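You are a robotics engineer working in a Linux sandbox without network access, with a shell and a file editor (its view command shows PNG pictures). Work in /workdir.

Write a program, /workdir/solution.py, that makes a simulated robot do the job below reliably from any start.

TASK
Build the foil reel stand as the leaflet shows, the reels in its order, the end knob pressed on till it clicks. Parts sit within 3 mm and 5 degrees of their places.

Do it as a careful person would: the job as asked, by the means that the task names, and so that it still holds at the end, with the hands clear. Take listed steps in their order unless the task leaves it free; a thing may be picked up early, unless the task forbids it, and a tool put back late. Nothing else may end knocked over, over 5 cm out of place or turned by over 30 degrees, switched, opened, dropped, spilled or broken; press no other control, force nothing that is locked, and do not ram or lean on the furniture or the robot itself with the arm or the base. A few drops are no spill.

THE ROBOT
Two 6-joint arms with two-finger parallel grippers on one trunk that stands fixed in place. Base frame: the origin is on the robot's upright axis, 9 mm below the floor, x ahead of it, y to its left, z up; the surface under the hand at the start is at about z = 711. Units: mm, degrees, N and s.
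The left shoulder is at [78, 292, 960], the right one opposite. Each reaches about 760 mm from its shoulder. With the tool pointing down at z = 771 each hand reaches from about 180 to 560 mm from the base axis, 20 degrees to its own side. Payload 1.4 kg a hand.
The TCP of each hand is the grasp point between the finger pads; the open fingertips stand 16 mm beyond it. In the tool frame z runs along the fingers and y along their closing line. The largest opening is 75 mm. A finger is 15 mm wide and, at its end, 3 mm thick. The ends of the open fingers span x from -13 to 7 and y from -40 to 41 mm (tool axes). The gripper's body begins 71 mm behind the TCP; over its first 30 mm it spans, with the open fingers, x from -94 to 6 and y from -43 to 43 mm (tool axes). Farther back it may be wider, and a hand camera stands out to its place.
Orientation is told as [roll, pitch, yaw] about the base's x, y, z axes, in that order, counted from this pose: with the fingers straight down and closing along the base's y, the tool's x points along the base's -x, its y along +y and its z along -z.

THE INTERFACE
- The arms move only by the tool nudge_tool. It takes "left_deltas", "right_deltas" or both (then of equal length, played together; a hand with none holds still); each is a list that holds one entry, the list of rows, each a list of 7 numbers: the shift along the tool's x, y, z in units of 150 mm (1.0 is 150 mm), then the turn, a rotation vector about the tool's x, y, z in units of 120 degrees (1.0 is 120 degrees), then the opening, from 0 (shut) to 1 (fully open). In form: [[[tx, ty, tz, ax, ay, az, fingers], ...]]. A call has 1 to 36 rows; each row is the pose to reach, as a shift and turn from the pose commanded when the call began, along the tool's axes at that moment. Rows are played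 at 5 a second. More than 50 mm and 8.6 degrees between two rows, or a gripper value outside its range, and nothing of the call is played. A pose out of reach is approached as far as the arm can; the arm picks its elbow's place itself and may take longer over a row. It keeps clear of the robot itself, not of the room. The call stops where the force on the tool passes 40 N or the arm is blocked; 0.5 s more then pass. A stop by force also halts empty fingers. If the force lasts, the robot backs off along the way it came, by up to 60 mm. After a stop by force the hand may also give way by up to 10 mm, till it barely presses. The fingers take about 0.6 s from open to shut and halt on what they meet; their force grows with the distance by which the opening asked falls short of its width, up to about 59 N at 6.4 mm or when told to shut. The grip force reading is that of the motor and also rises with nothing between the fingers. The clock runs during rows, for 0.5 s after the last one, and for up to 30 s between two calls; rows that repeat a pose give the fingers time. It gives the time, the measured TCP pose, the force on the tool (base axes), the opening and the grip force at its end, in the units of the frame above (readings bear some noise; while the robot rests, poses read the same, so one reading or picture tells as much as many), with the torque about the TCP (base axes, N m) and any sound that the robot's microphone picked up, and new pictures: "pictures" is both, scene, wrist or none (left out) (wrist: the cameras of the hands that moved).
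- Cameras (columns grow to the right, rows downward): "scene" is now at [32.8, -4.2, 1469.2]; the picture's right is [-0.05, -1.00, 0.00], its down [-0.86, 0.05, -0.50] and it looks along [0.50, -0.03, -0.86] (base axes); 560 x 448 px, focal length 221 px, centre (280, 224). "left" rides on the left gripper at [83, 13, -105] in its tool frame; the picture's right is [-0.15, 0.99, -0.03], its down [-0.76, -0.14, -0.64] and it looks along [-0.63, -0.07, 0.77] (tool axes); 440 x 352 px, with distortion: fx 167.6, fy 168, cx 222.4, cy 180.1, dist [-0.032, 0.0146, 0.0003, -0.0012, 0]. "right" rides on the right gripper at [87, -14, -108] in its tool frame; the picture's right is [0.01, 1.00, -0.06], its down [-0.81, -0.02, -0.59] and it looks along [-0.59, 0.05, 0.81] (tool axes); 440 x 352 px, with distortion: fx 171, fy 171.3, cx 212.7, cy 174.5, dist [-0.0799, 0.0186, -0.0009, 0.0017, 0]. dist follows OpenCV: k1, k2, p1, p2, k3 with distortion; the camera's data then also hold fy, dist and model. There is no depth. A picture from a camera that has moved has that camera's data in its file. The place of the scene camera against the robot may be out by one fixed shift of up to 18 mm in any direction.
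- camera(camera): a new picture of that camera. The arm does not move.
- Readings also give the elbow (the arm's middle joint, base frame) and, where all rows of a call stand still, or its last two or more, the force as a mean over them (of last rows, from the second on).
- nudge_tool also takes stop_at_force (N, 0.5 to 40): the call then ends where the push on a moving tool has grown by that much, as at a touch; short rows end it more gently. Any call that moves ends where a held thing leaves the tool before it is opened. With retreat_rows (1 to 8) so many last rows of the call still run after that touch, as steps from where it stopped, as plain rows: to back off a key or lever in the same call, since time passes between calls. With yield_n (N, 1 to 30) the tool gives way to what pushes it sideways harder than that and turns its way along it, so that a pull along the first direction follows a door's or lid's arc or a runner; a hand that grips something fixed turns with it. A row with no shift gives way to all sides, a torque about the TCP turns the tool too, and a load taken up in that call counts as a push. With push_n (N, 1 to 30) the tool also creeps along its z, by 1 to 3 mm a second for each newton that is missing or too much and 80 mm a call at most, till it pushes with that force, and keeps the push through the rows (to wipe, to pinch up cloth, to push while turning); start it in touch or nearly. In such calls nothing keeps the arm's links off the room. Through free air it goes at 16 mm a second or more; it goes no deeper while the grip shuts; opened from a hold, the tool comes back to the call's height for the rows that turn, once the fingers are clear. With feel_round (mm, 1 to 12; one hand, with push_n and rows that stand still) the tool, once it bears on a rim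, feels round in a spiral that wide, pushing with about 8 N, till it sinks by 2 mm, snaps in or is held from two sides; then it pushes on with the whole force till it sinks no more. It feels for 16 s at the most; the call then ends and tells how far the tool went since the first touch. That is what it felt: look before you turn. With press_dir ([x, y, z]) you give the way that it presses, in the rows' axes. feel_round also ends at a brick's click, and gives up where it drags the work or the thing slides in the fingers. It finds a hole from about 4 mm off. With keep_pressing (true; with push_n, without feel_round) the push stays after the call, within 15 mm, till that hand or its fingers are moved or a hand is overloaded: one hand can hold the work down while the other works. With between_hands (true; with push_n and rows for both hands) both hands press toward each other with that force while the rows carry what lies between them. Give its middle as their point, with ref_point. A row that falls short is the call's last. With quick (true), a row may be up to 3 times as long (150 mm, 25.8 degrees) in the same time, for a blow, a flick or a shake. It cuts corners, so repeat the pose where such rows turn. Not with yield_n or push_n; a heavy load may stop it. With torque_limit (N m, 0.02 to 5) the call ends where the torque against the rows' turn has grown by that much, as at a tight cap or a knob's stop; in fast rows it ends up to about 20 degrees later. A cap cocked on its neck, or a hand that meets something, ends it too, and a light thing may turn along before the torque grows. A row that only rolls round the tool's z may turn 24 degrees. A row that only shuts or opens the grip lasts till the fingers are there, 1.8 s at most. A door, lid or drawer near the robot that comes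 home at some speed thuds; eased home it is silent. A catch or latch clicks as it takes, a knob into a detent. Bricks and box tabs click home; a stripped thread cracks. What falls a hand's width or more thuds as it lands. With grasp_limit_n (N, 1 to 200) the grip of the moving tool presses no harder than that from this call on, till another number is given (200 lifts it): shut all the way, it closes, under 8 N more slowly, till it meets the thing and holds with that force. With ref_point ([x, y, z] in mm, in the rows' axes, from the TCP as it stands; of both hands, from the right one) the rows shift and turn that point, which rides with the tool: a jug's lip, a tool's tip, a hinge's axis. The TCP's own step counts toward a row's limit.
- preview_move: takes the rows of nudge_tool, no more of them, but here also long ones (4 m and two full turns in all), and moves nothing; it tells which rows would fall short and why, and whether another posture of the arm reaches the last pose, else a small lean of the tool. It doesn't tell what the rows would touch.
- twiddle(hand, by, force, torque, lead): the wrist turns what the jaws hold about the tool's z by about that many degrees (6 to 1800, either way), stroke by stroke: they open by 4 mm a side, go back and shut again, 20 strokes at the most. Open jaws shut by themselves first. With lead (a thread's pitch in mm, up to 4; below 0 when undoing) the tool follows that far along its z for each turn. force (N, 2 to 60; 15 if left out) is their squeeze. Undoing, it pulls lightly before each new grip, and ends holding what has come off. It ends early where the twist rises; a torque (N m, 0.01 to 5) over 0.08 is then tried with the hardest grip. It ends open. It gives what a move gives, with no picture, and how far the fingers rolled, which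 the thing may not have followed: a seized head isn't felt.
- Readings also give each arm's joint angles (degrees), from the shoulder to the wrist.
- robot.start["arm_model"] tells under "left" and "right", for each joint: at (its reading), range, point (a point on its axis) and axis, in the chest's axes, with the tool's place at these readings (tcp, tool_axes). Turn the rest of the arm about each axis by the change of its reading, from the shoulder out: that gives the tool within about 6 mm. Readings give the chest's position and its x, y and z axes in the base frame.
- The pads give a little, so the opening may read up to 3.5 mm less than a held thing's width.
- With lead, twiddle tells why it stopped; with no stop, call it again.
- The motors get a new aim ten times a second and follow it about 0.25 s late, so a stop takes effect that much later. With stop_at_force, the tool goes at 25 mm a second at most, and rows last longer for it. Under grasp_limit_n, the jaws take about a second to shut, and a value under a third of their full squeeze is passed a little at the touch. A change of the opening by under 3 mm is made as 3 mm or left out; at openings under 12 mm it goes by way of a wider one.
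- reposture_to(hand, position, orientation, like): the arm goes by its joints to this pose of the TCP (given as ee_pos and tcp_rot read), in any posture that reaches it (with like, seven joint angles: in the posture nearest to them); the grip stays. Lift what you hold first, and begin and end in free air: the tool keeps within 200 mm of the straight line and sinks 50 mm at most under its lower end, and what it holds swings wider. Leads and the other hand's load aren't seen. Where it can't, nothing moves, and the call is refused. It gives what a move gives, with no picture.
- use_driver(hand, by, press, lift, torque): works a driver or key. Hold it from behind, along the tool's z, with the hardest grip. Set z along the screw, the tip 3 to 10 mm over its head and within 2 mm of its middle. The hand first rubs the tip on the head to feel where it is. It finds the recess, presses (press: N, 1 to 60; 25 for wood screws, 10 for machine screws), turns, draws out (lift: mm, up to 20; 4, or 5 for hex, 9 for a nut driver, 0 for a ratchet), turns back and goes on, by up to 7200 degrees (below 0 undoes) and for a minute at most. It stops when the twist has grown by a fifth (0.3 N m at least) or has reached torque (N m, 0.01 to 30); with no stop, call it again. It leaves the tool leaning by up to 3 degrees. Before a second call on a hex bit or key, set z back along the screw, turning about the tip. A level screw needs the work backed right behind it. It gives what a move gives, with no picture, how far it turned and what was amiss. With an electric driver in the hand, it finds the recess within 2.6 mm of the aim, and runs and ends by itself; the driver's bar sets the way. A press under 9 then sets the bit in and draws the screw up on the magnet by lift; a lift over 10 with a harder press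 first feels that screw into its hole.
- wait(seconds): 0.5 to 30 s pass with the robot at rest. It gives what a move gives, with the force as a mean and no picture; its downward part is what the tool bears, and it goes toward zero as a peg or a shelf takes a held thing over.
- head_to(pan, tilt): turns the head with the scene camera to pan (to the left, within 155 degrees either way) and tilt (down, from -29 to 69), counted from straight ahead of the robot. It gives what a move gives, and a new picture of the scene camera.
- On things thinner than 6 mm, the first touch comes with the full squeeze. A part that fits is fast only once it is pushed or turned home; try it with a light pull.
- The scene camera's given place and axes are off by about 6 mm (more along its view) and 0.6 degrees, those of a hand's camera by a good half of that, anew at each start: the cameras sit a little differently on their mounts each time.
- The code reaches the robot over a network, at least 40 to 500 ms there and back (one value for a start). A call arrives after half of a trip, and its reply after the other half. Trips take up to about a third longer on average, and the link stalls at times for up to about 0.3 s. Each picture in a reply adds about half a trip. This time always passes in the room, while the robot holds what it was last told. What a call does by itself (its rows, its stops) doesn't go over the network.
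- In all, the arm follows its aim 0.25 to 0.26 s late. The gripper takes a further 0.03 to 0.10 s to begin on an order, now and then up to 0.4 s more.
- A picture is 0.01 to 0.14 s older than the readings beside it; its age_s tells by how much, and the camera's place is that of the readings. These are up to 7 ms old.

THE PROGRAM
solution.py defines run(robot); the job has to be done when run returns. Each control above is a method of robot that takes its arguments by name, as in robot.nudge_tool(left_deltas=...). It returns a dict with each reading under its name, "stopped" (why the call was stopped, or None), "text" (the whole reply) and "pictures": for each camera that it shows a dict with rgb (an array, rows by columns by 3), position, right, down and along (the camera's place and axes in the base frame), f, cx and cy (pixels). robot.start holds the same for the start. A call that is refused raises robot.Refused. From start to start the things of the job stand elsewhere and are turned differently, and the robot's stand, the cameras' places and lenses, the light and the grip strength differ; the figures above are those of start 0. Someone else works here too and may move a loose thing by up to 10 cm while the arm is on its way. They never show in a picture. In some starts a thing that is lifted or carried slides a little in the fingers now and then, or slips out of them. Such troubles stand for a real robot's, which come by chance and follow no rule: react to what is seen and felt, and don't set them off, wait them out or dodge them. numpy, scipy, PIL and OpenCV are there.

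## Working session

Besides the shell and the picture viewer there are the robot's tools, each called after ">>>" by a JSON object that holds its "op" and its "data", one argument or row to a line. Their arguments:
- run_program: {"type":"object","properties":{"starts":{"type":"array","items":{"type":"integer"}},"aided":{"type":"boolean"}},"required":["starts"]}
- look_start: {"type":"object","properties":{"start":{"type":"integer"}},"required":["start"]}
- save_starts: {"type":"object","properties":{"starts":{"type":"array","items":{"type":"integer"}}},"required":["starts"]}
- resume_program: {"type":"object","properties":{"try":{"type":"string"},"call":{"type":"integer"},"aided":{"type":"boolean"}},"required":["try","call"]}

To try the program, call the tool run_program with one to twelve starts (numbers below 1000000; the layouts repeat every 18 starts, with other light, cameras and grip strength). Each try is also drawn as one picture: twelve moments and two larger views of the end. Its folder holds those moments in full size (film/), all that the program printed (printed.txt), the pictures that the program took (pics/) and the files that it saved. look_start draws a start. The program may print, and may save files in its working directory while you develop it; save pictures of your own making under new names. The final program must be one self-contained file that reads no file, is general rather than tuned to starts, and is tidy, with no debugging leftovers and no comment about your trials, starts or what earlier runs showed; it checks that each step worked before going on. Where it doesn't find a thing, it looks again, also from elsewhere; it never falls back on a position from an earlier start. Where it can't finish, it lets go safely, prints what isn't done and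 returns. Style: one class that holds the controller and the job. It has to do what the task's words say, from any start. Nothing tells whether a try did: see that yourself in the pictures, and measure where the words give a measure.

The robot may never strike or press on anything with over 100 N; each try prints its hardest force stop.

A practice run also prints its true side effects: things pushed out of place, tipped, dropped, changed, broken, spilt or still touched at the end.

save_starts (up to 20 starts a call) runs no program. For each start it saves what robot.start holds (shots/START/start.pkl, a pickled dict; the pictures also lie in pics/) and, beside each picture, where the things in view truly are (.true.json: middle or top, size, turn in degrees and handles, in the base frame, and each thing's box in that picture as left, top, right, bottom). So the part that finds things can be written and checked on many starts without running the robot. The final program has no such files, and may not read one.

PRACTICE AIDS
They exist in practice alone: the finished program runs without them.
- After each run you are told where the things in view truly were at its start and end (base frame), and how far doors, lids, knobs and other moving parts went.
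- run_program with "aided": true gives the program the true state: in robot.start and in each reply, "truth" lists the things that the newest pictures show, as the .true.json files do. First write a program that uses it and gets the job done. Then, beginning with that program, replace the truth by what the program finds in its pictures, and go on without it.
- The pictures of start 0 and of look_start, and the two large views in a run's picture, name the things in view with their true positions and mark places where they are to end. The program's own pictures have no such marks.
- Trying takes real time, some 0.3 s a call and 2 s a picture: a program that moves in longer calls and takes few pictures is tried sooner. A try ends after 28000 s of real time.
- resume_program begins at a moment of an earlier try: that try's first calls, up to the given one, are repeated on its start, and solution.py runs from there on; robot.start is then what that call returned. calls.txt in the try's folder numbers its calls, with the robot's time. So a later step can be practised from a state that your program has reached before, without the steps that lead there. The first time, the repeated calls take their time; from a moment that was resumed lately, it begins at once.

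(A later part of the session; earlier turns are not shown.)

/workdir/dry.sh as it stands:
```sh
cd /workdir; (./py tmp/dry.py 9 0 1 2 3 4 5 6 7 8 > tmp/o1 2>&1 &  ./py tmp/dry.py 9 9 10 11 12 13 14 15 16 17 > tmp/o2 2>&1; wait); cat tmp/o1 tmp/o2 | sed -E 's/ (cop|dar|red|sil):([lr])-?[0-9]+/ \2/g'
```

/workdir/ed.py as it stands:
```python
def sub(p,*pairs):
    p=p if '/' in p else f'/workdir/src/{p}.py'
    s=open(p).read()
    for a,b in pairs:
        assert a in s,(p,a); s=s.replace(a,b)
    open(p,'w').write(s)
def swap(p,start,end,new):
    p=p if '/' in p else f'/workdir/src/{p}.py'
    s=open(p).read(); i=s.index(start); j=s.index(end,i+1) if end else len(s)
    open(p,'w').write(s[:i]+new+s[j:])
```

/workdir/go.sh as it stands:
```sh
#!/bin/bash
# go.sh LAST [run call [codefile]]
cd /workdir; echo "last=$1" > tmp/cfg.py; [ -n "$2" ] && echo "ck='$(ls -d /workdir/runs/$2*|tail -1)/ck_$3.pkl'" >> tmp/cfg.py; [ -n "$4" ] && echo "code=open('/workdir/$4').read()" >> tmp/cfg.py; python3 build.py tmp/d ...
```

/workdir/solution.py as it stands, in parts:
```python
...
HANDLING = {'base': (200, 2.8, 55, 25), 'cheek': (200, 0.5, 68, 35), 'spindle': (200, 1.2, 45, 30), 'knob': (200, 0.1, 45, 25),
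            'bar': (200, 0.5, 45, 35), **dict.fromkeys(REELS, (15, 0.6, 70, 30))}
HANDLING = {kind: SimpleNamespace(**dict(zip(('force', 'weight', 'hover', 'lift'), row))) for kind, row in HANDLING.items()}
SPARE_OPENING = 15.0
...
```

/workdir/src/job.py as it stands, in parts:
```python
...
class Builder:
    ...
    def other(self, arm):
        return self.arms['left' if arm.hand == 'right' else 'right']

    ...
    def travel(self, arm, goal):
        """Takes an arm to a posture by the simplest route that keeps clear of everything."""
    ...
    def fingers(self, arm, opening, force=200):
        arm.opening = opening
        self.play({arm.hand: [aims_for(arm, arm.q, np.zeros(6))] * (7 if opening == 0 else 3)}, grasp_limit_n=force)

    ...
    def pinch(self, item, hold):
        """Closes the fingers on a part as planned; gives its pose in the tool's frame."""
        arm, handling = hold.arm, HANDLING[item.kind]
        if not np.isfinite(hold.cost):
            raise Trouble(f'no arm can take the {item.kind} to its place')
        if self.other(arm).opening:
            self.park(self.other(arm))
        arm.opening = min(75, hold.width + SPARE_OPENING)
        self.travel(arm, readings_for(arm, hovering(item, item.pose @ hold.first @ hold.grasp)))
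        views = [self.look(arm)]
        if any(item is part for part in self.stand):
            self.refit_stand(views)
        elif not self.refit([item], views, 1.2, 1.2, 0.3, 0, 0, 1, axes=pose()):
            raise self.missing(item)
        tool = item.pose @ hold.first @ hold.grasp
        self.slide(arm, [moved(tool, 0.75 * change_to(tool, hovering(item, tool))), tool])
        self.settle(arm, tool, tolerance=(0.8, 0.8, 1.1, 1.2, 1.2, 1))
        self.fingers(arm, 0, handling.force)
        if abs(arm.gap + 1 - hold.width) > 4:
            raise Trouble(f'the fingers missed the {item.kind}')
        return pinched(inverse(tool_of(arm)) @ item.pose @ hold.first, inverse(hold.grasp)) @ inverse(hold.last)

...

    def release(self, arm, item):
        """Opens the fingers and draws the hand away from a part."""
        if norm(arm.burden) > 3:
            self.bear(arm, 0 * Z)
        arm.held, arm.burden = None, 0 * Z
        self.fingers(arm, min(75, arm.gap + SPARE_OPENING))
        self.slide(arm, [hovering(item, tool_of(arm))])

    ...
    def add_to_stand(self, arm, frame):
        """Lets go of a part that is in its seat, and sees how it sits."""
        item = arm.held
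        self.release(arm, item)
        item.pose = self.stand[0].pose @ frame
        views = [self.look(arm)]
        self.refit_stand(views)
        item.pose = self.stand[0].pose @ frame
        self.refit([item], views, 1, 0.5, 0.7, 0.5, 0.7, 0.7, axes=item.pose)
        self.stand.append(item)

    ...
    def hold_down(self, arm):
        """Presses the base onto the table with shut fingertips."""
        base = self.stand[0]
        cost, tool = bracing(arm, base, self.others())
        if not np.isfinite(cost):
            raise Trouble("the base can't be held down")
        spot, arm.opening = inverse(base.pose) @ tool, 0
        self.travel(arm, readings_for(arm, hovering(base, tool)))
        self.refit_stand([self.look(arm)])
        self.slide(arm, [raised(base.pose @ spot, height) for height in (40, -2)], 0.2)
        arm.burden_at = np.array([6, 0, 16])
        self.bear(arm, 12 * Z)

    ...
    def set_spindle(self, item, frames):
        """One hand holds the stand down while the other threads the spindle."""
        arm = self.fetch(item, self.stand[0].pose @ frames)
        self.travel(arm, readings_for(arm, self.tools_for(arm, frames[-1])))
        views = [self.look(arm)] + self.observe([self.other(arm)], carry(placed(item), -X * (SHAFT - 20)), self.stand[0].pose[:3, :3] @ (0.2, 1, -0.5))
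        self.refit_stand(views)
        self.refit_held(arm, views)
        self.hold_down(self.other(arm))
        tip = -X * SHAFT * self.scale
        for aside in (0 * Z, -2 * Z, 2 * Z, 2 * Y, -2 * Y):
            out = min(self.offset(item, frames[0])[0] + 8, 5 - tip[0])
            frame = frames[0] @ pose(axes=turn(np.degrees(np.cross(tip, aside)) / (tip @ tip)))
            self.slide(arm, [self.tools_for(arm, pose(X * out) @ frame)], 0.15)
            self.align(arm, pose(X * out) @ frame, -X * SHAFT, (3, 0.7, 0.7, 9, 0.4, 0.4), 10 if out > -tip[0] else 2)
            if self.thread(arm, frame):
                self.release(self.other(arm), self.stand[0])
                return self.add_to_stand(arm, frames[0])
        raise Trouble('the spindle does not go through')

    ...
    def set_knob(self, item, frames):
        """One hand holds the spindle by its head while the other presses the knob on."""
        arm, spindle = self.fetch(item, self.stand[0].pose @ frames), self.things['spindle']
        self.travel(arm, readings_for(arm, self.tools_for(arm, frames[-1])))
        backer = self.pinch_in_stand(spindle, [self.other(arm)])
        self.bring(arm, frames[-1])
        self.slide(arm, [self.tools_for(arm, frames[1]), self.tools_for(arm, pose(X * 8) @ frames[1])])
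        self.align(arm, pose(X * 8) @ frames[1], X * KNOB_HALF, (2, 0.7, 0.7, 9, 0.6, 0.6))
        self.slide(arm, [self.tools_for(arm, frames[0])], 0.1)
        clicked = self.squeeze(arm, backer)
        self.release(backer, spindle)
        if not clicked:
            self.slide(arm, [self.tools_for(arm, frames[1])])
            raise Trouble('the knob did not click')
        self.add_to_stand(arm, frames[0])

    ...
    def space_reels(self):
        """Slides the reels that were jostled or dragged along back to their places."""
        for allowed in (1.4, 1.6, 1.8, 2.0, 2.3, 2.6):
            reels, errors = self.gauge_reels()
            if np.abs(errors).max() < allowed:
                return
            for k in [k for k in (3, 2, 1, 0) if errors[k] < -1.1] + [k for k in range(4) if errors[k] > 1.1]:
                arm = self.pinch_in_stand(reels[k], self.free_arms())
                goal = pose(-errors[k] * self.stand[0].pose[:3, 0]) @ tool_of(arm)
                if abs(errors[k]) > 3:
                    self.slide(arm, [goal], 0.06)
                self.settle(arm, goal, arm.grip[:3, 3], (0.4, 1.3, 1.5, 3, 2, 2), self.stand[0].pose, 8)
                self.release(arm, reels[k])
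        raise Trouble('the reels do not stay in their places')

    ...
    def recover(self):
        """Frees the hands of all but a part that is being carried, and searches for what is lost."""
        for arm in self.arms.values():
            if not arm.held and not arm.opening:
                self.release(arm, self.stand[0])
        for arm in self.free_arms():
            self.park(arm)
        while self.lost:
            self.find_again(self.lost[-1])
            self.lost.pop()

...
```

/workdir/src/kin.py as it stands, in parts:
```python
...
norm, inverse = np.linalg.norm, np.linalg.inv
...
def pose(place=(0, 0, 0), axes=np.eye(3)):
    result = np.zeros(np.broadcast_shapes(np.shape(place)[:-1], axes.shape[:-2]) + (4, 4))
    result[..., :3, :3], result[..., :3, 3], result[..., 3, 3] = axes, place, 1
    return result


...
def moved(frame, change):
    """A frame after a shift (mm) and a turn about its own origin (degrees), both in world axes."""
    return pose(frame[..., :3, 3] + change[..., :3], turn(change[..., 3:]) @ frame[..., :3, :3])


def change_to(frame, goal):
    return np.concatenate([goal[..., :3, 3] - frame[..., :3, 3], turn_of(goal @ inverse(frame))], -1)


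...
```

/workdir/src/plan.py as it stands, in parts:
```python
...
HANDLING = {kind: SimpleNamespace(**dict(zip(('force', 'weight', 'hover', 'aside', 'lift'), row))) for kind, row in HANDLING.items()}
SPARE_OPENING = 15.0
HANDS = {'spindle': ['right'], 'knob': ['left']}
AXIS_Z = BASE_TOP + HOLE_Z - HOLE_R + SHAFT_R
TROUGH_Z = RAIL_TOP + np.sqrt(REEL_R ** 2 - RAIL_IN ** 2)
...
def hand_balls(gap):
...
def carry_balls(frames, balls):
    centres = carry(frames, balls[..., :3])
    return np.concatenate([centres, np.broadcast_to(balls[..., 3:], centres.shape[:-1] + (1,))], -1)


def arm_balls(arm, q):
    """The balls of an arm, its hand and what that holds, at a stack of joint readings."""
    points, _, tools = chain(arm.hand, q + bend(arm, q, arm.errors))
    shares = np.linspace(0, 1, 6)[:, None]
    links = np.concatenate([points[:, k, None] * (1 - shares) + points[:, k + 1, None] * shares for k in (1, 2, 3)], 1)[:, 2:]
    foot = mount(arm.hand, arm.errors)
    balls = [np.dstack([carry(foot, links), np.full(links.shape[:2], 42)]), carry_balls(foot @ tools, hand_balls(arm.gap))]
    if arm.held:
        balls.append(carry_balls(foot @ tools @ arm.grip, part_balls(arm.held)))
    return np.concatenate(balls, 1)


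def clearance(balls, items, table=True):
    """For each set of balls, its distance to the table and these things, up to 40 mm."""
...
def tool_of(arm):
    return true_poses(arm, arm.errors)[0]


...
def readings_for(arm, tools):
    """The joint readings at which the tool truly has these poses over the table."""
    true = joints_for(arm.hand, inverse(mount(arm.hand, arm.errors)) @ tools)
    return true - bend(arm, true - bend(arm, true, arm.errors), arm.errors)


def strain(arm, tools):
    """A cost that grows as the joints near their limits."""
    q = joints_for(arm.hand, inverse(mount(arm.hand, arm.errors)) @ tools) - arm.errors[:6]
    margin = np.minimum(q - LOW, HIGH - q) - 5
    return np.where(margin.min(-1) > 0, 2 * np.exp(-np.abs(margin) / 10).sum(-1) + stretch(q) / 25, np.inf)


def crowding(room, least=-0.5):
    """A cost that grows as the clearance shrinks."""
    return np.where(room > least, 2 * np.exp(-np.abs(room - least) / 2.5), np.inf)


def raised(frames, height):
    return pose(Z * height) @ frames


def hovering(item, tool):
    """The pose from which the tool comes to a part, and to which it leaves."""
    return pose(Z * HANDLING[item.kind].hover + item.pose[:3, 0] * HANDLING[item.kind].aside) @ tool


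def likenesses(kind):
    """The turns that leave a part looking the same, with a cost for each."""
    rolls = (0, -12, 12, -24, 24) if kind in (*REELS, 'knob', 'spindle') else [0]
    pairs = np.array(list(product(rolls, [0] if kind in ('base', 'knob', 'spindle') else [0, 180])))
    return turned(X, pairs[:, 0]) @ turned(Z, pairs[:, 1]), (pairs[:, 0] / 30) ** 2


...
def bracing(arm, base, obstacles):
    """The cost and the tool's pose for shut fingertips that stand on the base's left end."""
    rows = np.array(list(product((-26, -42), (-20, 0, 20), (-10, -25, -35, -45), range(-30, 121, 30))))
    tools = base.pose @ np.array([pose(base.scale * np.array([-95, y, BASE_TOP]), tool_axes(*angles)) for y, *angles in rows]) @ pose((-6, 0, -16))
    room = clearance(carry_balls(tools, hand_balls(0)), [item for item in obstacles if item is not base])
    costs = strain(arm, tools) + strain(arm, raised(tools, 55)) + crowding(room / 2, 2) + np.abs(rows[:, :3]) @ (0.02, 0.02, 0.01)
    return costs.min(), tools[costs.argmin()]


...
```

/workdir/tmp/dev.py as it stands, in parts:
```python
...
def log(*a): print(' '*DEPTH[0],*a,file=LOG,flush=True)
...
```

```bash
cd /workdir && cat > tmp/e1.py <<'EOF'
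from ed import *
swap('plan',"def hovering","def likenesses",'''def leeway(item):
    """The way by which the tool leaves a part; it comes the same way."""
    return Z * HANDLING[item.kind].hover + item.pose[:3, 0] * HANDLING[item.kind].aside


''')
sub('plan',("hand_balls(arm.gap))]","hand_balls(max(arm.gap, arm.opening)))]"),("(-26, -42)","(-32, -42)"),("[-95, y","[-97, y"),
("room = clearance(carry_balls(tools, hand_balls(0)), [item for item in obstacles if item is not base])","way = np.array([tools, pose(base.pose[:3, :3] @ BRACE_WAY) @ tools])\n    room = clearance(carry_balls(way, hand_balls(0)), [item for item in obstacles if item is not base]).min(0)"),
("strain(arm, tools) + strain(arm, raised(tools, 55)) + crowding(room / 2, 2)","strain(arm, way).max(0) + crowding(room / 2, 2)"),
("SPARE_OPENING = 15.0\n","SPARE_OPENING = 15.0\nBRACE_WAY = np.array([-20, -15, 50])\n"))
sub('job',("hovering(item, item.pose @ hold.first @ hold.grasp)","pose(leeway(item)) @ item.pose @ hold.first @ hold.grasp"),
("moved(tool, 0.75 * change_to(tool, hovering(item, tool)))","pose(0.75 * leeway(item)) @ tool"),
("def release(self, arm, item):","def release(self, arm, way):"),("draws the hand away from a part","draws the hand away"),("hovering(item, tool_of(arm))","pose(way) @ tool_of(arm)"),
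("self.release(arm, item)","self.release(arm, leeway(item))"),("self.release(backer, spindle)","self.release(backer, leeway(spindle))"),("self.release(arm, reels[k])","self.release(arm, leeway(reels[k]))"),
("self.release(arm, self.stand[0])","self.release(arm, 60 * Z)"),("self.release(self.other(arm), self.stand[0])","self.release(self.other(arm), self.stand[0].pose[:3, :3] @ BRACE_WAY)"),
("""        spot, arm.opening = inverse(base.pose) @ tool, 0
        self.travel(arm, readings_for(arm, hovering(base, tool)))""","""        spot = inverse(base.pose) @ tool
        self.fingers(arm, 0)
        self.travel(arm, readings_for(arm, base.pose @ pose(BRACE_WAY) @ spot))"""),
("[raised(base.pose @ spot, height) for height in (40, -2)]","base.pose @ pose(np.array([0.75 * BRACE_WAY, 10 * Z, -2 * Z])) @ spot"),
("min(75, arm.gap + SPARE_OPENING))","min(75, arm.gap + min(SPARE_OPENING, arm.gap + 3)))"))
EOF
./py tmp/e1.py; bash dry.sh | sed 's/ che.* spi:r\(.*\) brace/ spi\1 brace/; s/kno:.*|/|/' | cut -c1-100 && ./go.sh 99
```

```text
0 480,-40,-109 bas:r-30 spi-38(4) brace1.8 | 161 calls 387s cpu 6
1 374,-297,-96 spi12 brace1.8 | 144 calls 339s cpu 8
2 480,20,-89 bas:r-30 bas:r-40e spi22 brace1.7 | 165 calls 388s cpu 11
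3 460,140,-89 bas:l15 spi-38 brace1.8 | 156 calls 367s cpu 8
4 440,-120,-100 bas:r-15 spi32 brace1.8 | 156 calls 368s cpu 9
5 540,-60,-100 bas:r-30 spi22 brace1.7 | 157 calls 386s cpu 6
6 500,-80,-119 bas:r-30 spi-38(3) brace1.7 | 159 calls 382s cpu 6
7 480,140,-70 bas:l-30 bas:l0 spi12 brace1.7 | 171 calls 404s cpu 16
8 480,-80,-109 bar:r-15 bas:r-15 spi-38(8) brace1.7 | 167 calls 410s cpu 13
9 480,20,-89 bas:l-30 spi22 brace1.8 | 159 calls 385s cpu 10
10 540,60,-89 bas:r-40e bas:r-30 bas:r-25e(3) spi22(3) brace1.6 | 182 calls 434s cpu 18
11 460,140,-70 bas:l0 spi12 brace1.9 | 155 calls 352s cpu 8
12 420,-280,-100 bas:r0 spi12 brace1.8 | 153 calls 356s cpu 7
13 520,-60,-100 bas:r-30 bas:r-40e spi22 brace1.7 | 165 calls 398s cpu 10
14 440,-60,-100 bas:r-15 spi32 brace1.7 | 157 calls 374s cpu 8
15 480,-40,-100 bas:r-15 bas:r-15 spi32 brace1.7 | 167 calls 418s cpu 12
16 480,-100,-100 bas:r-15 spi32 brace1.8 | 158 calls 383s cpu 8
17 420,-40,-89 bas:r-15 spi22 brace1.7 | 158 calls 379s cpu 8
1891 lines
```

>>> {"op": "run_program", "data": {
  "starts": [23,27,26,19,31,22],
  "aided": true
}}

```text
start 23: the program ran to its end; ended at 88 s after 28 calls; force stops 0; side effects: none; picture: runs/035_start23/film.png
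truly, at the start (base frame, mm): reel stand base middle [569.0, -137.0, 713.0], turned 133.0 degrees; stand cheek middle [612.0, 159.0, 755.0], turned -95.0 degrees; stand cheek middle [606.0, 92.0, 755.0], turned -95.0 degrees; copper foil reel middle [450.0, 88.0, 731.0], turned 80.0 degrees; silver foil reel middle [461.0, 211.0, 731.0], turned 87.0 degrees; red foil reel middle [445.0, 26.0, 731.0], turned 80.0 degrees; dark foil reel middle [456.0, 150.0, 731.0], turned 80.0 degrees; steel spindle middle [386.0, -305.0, 718.0], turned -6.0 degrees; top bar middle [559.0, -340.0, 707.0], turned 160.0 degrees; blue end knob middle [403.0, -103.0, 714.0], turned -95.0 degrees
truly, at the end (base frame, mm): reel stand base middle [569.0, -137.0, 713.0], turned 133.0 degrees; stand cheek middle [612.0, 159.0, 755.0], turned -95.0 degrees; stand cheek middle [606.0, 92.0, 755.0], turned -95.0 degrees; copper foil reel middle [450.0, 88.0, 731.0], turned 80.0 degrees; silver foil reel middle [461.0, 211.0, 731.0], turned 87.0 degrees; red foil reel middle [445.0, 26.0, 731.0], turned 80.0 degrees; dark foil reel middle [456.0, 150.0, 731.0], turned 80.0 degrees; steel spindle middle [386.0, -305.0, 718.0], turned -6.0 degrees; top bar middle [559.0, -340.0, 707.0], turned 160.0 degrees; blue end knob middle [403.0, -103.0, 714.0], turned -95.0 degrees
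failed

start 27: the program ran to its end; ended at 673 s after 352 calls; force stops 0; side effects: none; picture: runs/035_start27/film.png
truly, at the start (base frame, mm): reel stand base middle [523.0, 20.0, 726.0], turned -75.0 degrees; stand cheek middle [494.0, 269.0, 771.0], turned -85.0 degrees; stand cheek middle [501.0, 199.0, 771.0], turned -85.0 degrees; copper foil reel middle [348.0, 169.0, 745.0], turned 75.0 degrees; silver foil reel middle [336.0, 292.0, 745.0], turned 104.0 degrees; red foil reel middle [354.0, 107.0, 745.0], turned 73.0 degrees; dark foil reel middle [342.0, 230.0, 745.0], turned 73.0 degrees; steel spindle middle [356.0, -230.0, 732.0], turned -174.0 degrees; top bar middle [581.0, -261.0, 720.0], turned -65.0 degrees; blue end knob middle [337.0, -27.0, 728.0], turned 175.0 degrees
truly, at the end (base frame, mm): reel stand base middle [465.0, 12.0, 726.0], turned -91.0 degrees; stand cheek middle [463.0, -60.0, 771.0], turned -91.0 degrees; stand cheek middle [466.0, 85.0, 771.0], turned -91.0 degrees; copper foil reel middle [465.0, 60.0, 764.0], turned -1.0 degrees; silver foil reel middle [464.0, 28.0, 764.0], turned -2.0 degrees; red foil reel middle [464.0, -3.0, 764.0], turned -1.0 degrees; dark foil reel middle [463.0, -37.0, 764.0], turned 179.0 degrees; steel spindle middle [464.0, 8.0, 766.0], turned -178.0 degrees; top bar middle [464.0, 12.0, 817.0], turned 89.0 degrees; blue end knob middle [466.0, 107.0, 766.0], turned -1.0 degrees

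start 26: the program ran to its end; ended at 850 s after 487 calls; force stops 0; side effects: none; picture: runs/035_start26/film.png
truly, at the start (base frame, mm): reel stand base middle [554.0, -326.0, 721.0], turned -83.0 degrees; stand cheek middle [570.0, 117.0, 765.0], turned -94.0 degrees; stand cheek middle [565.0, 50.0, 765.0], turned -94.0 degrees; copper foil reel middle [410.0, 43.0, 740.0], turned 2.0 degrees; silver foil reel middle [418.0, 167.0, 740.0], turned -10.0 degrees; red foil reel middle [405.0, -18.0, 740.0], turned 2.0 degrees; dark foil reel middle [414.0, 105.0, 740.0], turned 2.0 degrees; steel spindle middle [352.0, -351.0, 727.0], turned 177.0 degrees; top bar middle [435.0, -247.0, 715.0], turned 80.0 degrees; blue end knob middle [366.0, -148.0, 723.0], turned -94.0 degrees
truly, at the end (base frame, mm): reel stand base middle [505.0, -82.0, 721.0], turned -101.0 degrees; stand cheek middle [493.0, -151.0, 765.0], turned -101.0 degrees; stand cheek middle [519.0, -12.0, 765.0], turned -101.0 degrees; copper foil reel middle [514.0, -37.0, 758.0], turned -11.0 degrees; silver foil reel middle [509.0, -66.0, 758.0], turned -11.0 degrees; red foil reel middle [504.0, -95.0, 758.0], turned -10.0 degrees; dark foil reel middle [498.0, -126.0, 758.0], turned 169.0 degrees; steel spindle middle [505.0, -86.0, 760.0], turned 171.0 degrees; top bar middle [505.0, -80.0, 810.0], turned 80.0 degrees; blue end knob middle [523.0, 9.0, 760.0], turned 169.0 degrees

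start 19: the program ran to its end; ended at 617 s after 353 calls; force stops 0; side effects: none; picture: runs/035_start19/film.png
truly, at the start (base frame, mm): reel stand base middle [360.0, -303.0, 725.0], turned -98.0 degrees; stand cheek middle [494.0, 63.0, 768.0], turned -101.0 degrees; stand cheek middle [482.0, -1.0, 768.0], turned -101.0 degrees; copper foil reel middle [326.0, 10.0, 744.0], turned 141.0 degrees; silver foil reel middle [350.0, 132.0, 744.0], turned -116.0 degrees; red foil reel middle [315.0, -51.0, 744.0], turned 77.0 degrees; dark foil reel middle [338.0, 71.0, 744.0], turned 141.0 degrees; steel spindle middle [222.0, -374.0, 731.0], turned -12.0 degrees; top bar middle [318.0, -507.0, 720.0], turned 155.0 degrees; blue end knob middle [260.0, -175.0, 727.0], turned -101.0 degrees; leaflet middle [670.0, -303.0, 846.0], turned -119.0 degrees
truly, at the end (base frame, mm): reel stand base middle [361.0, -302.0, 725.0], turned -98.0 degrees; stand cheek middle [351.0, -371.0, 768.0], turned -98.0 degrees; stand cheek middle [371.0, -235.0, 768.0], turned -98.0 degrees; copper foil reel middle [368.0, -257.0, 761.0], turned -8.0 degrees; silver foil reel middle [364.0, -286.0, 761.0], turned -8.0 degrees; red foil reel middle [360.0, -316.0, 761.0], turned -9.0 degrees; dark foil reel middle [355.0, -347.0, 761.0], turned -8.0 degrees; steel spindle middle [361.0, -308.0, 763.0], turned 173.0 degrees; top bar middle [360.0, -304.0, 812.0], turned -98.0 degrees; blue end knob middle [374.0, -215.0, 763.0], turned 172.0 degrees

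start 31: the program ran to its end; ended at 668 s after 367 calls; force stops 0; side effects: none; picture: runs/035_start31/film.png
truly, at the start (base frame, mm): reel stand base middle [572.0, -132.0, 726.0], turned -11.0 degrees; stand cheek middle [576.0, 202.0, 770.0], turned -87.0 degrees; stand cheek middle [580.0, 134.0, 770.0], turned -87.0 degrees; red foil reel middle [429.0, 48.0, 745.0], turned 102.0 degrees; silver foil reel middle [420.0, 233.0, 745.0], turned 90.0 degrees; copper foil reel middle [426.0, 109.0, 745.0], turned 102.0 degrees; dark foil reel middle [423.0, 171.0, 745.0], turned 102.0 degrees; steel spindle middle [415.0, -289.0, 732.0], turned -4.0 degrees; top bar middle [345.0, -189.0, 720.0], turned 85.0 degrees; blue end knob middle [405.0, -86.0, 728.0], turned 93.0 degrees
truly, at the end (base frame, mm): reel stand base middle [525.0, -29.0, 726.0], turned -99.0 degrees; stand cheek middle [536.0, 42.0, 770.0], turned -99.0 degrees; stand cheek middle [515.0, -99.0, 770.0], turned -99.0 degrees; red foil reel middle [532.0, 16.0, 764.0], turned -9.0 degrees; silver foil reel middle [528.0, -13.0, 764.0], turned -8.0 degrees; copper foil reel middle [523.0, -43.0, 764.0], turned -8.0 degrees; dark foil reel middle [519.0, -75.0, 764.0], turned 172.0 degrees; steel spindle middle [525.0, -34.0, 765.0], turned 173.0 degrees; top bar middle [524.0, -28.0, 816.0], turned 82.0 degrees; blue end knob middle [539.0, 63.0, 765.0], turned 172.0 degrees

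start 22: the program ran to its end; ended at 686 s after 395 calls; force stops 0; side effects: none; picture: runs/035_start22/film.png
truly, at the start (base frame, mm): reel stand base middle [445.0, -272.0, 722.0], turned 103.0 degrees; stand cheek middle [513.0, 100.0, 767.0], turned -101.0 degrees; stand cheek middle [500.0, 31.0, 767.0], turned -101.0 degrees; copper foil reel middle [344.0, 45.0, 741.0], turned 71.0 degrees; silver foil reel middle [368.0, 167.0, 741.0], turned -104.0 degrees; red foil reel middle [333.0, -16.0, 741.0], turned 102.0 degrees; dark foil reel middle [356.0, 106.0, 741.0], turned 71.0 degrees; steel spindle middle [239.0, -340.0, 728.0], turned -11.0 degrees; top bar middle [285.0, -296.0, 716.0], turned -99.0 degrees; blue end knob middle [278.0, -140.0, 724.0], turned 159.0 degrees; leaflet middle [711.0, -241.0, 841.0], turned -109.0 degrees
truly, at the end (base frame, mm): reel stand base middle [428.0, -117.0, 722.0], turned -99.0 degrees; stand cheek middle [417.0, -188.0, 767.0], turned -99.0 degrees; stand cheek middle [439.0, -46.0, 767.0], turned -99.0 degrees; copper foil reel middle [435.0, -72.0, 760.0], turned -9.0 degrees; silver foil reel middle [430.0, -102.0, 760.0], turned 171.0 degrees; red foil reel middle [425.0, -133.0, 760.0], turned 171.0 degrees; dark foil reel middle [420.0, -165.0, 760.0], turned -9.0 degrees; steel spindle middle [427.0, -125.0, 762.0], turned -14.0 degrees; top bar middle [429.0, -118.0, 813.0], turned -99.0 degrees; blue end knob middle [442.0, -27.0, 762.0], turned 164.0 degrees
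```

```bash
cd /workdir && cat > sm <<'EOF'
#!/bin/bash
# summary of a batch
cd /workdir; for d in runs/$1_*; do echo "$d: $(grep '== CK' $d/log.txt | grep -v recover | awk '{printf "%s%s ",substr($4,1,2),$3}')"; grep -E "RECOVER|EXC|found|!!|fit.*None${2:+|$2}" $d/log.txt | grep -v "heard: snap" | sed 's/  */ /g; s/-0\. /0 /g; s/\. / /g; s/\[ /[/' | tr -d "'" | cut -c1-170 | head -${3:-9}; done
EOF
chmod +x sm; ./sm 035
```

```text
runs/035_start19: ba26 ch26 ch52 co70 da87 re103 si120 sp141 kn226 ba261 en351 
runs/035_start22: ba26 ch37 ch56 co76 da93 re109 si126 sp141 kn222 ba261 en393 
 109 fit dark 0.85/7 0.85/6 None
runs/035_start23: ba26 
 26 RECOVER (there is no place at which the arms can build the stand, [do_step, do_step, persist, set_base])
 27 RECOVER (there is no place at which the arms can build the stand, [do_step, do_step, persist, set_base])
 27 RECOVER (there is no place at which the arms can build the stand, [do_step, do_step, persist, set_base])
 27 RECOVER (there is no place at which the arms can build the stand, [do_step, do_step, persist, set_base])
 EXC [(do_step, 1866), (do_step, 1804), (persist, 1794), (set_base, 1753)] Trouble(there is no place at which the arms can build the stand)
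runs/035_start26: ba26 ch51 ch73 co186 da208 re228 si245 sp269 kn370 ba408 en485 
 138 RECOVER (a cheek does not go into its pocket, [do_step, do_step, persist, set_cheek])
 228 fit dark 0.49/7 0.72/7 None
runs/035_start27: ba26 ch40 ch57 co77 da92 re116 si132 sp149 kn223 ba258 en350 
runs/035_start31: ba26 ch50 ch70 re92 da108 co126 si145 sp166 kn238 ba277 en365 
 126 fit dark 0.86/6 1.00/6 None
```

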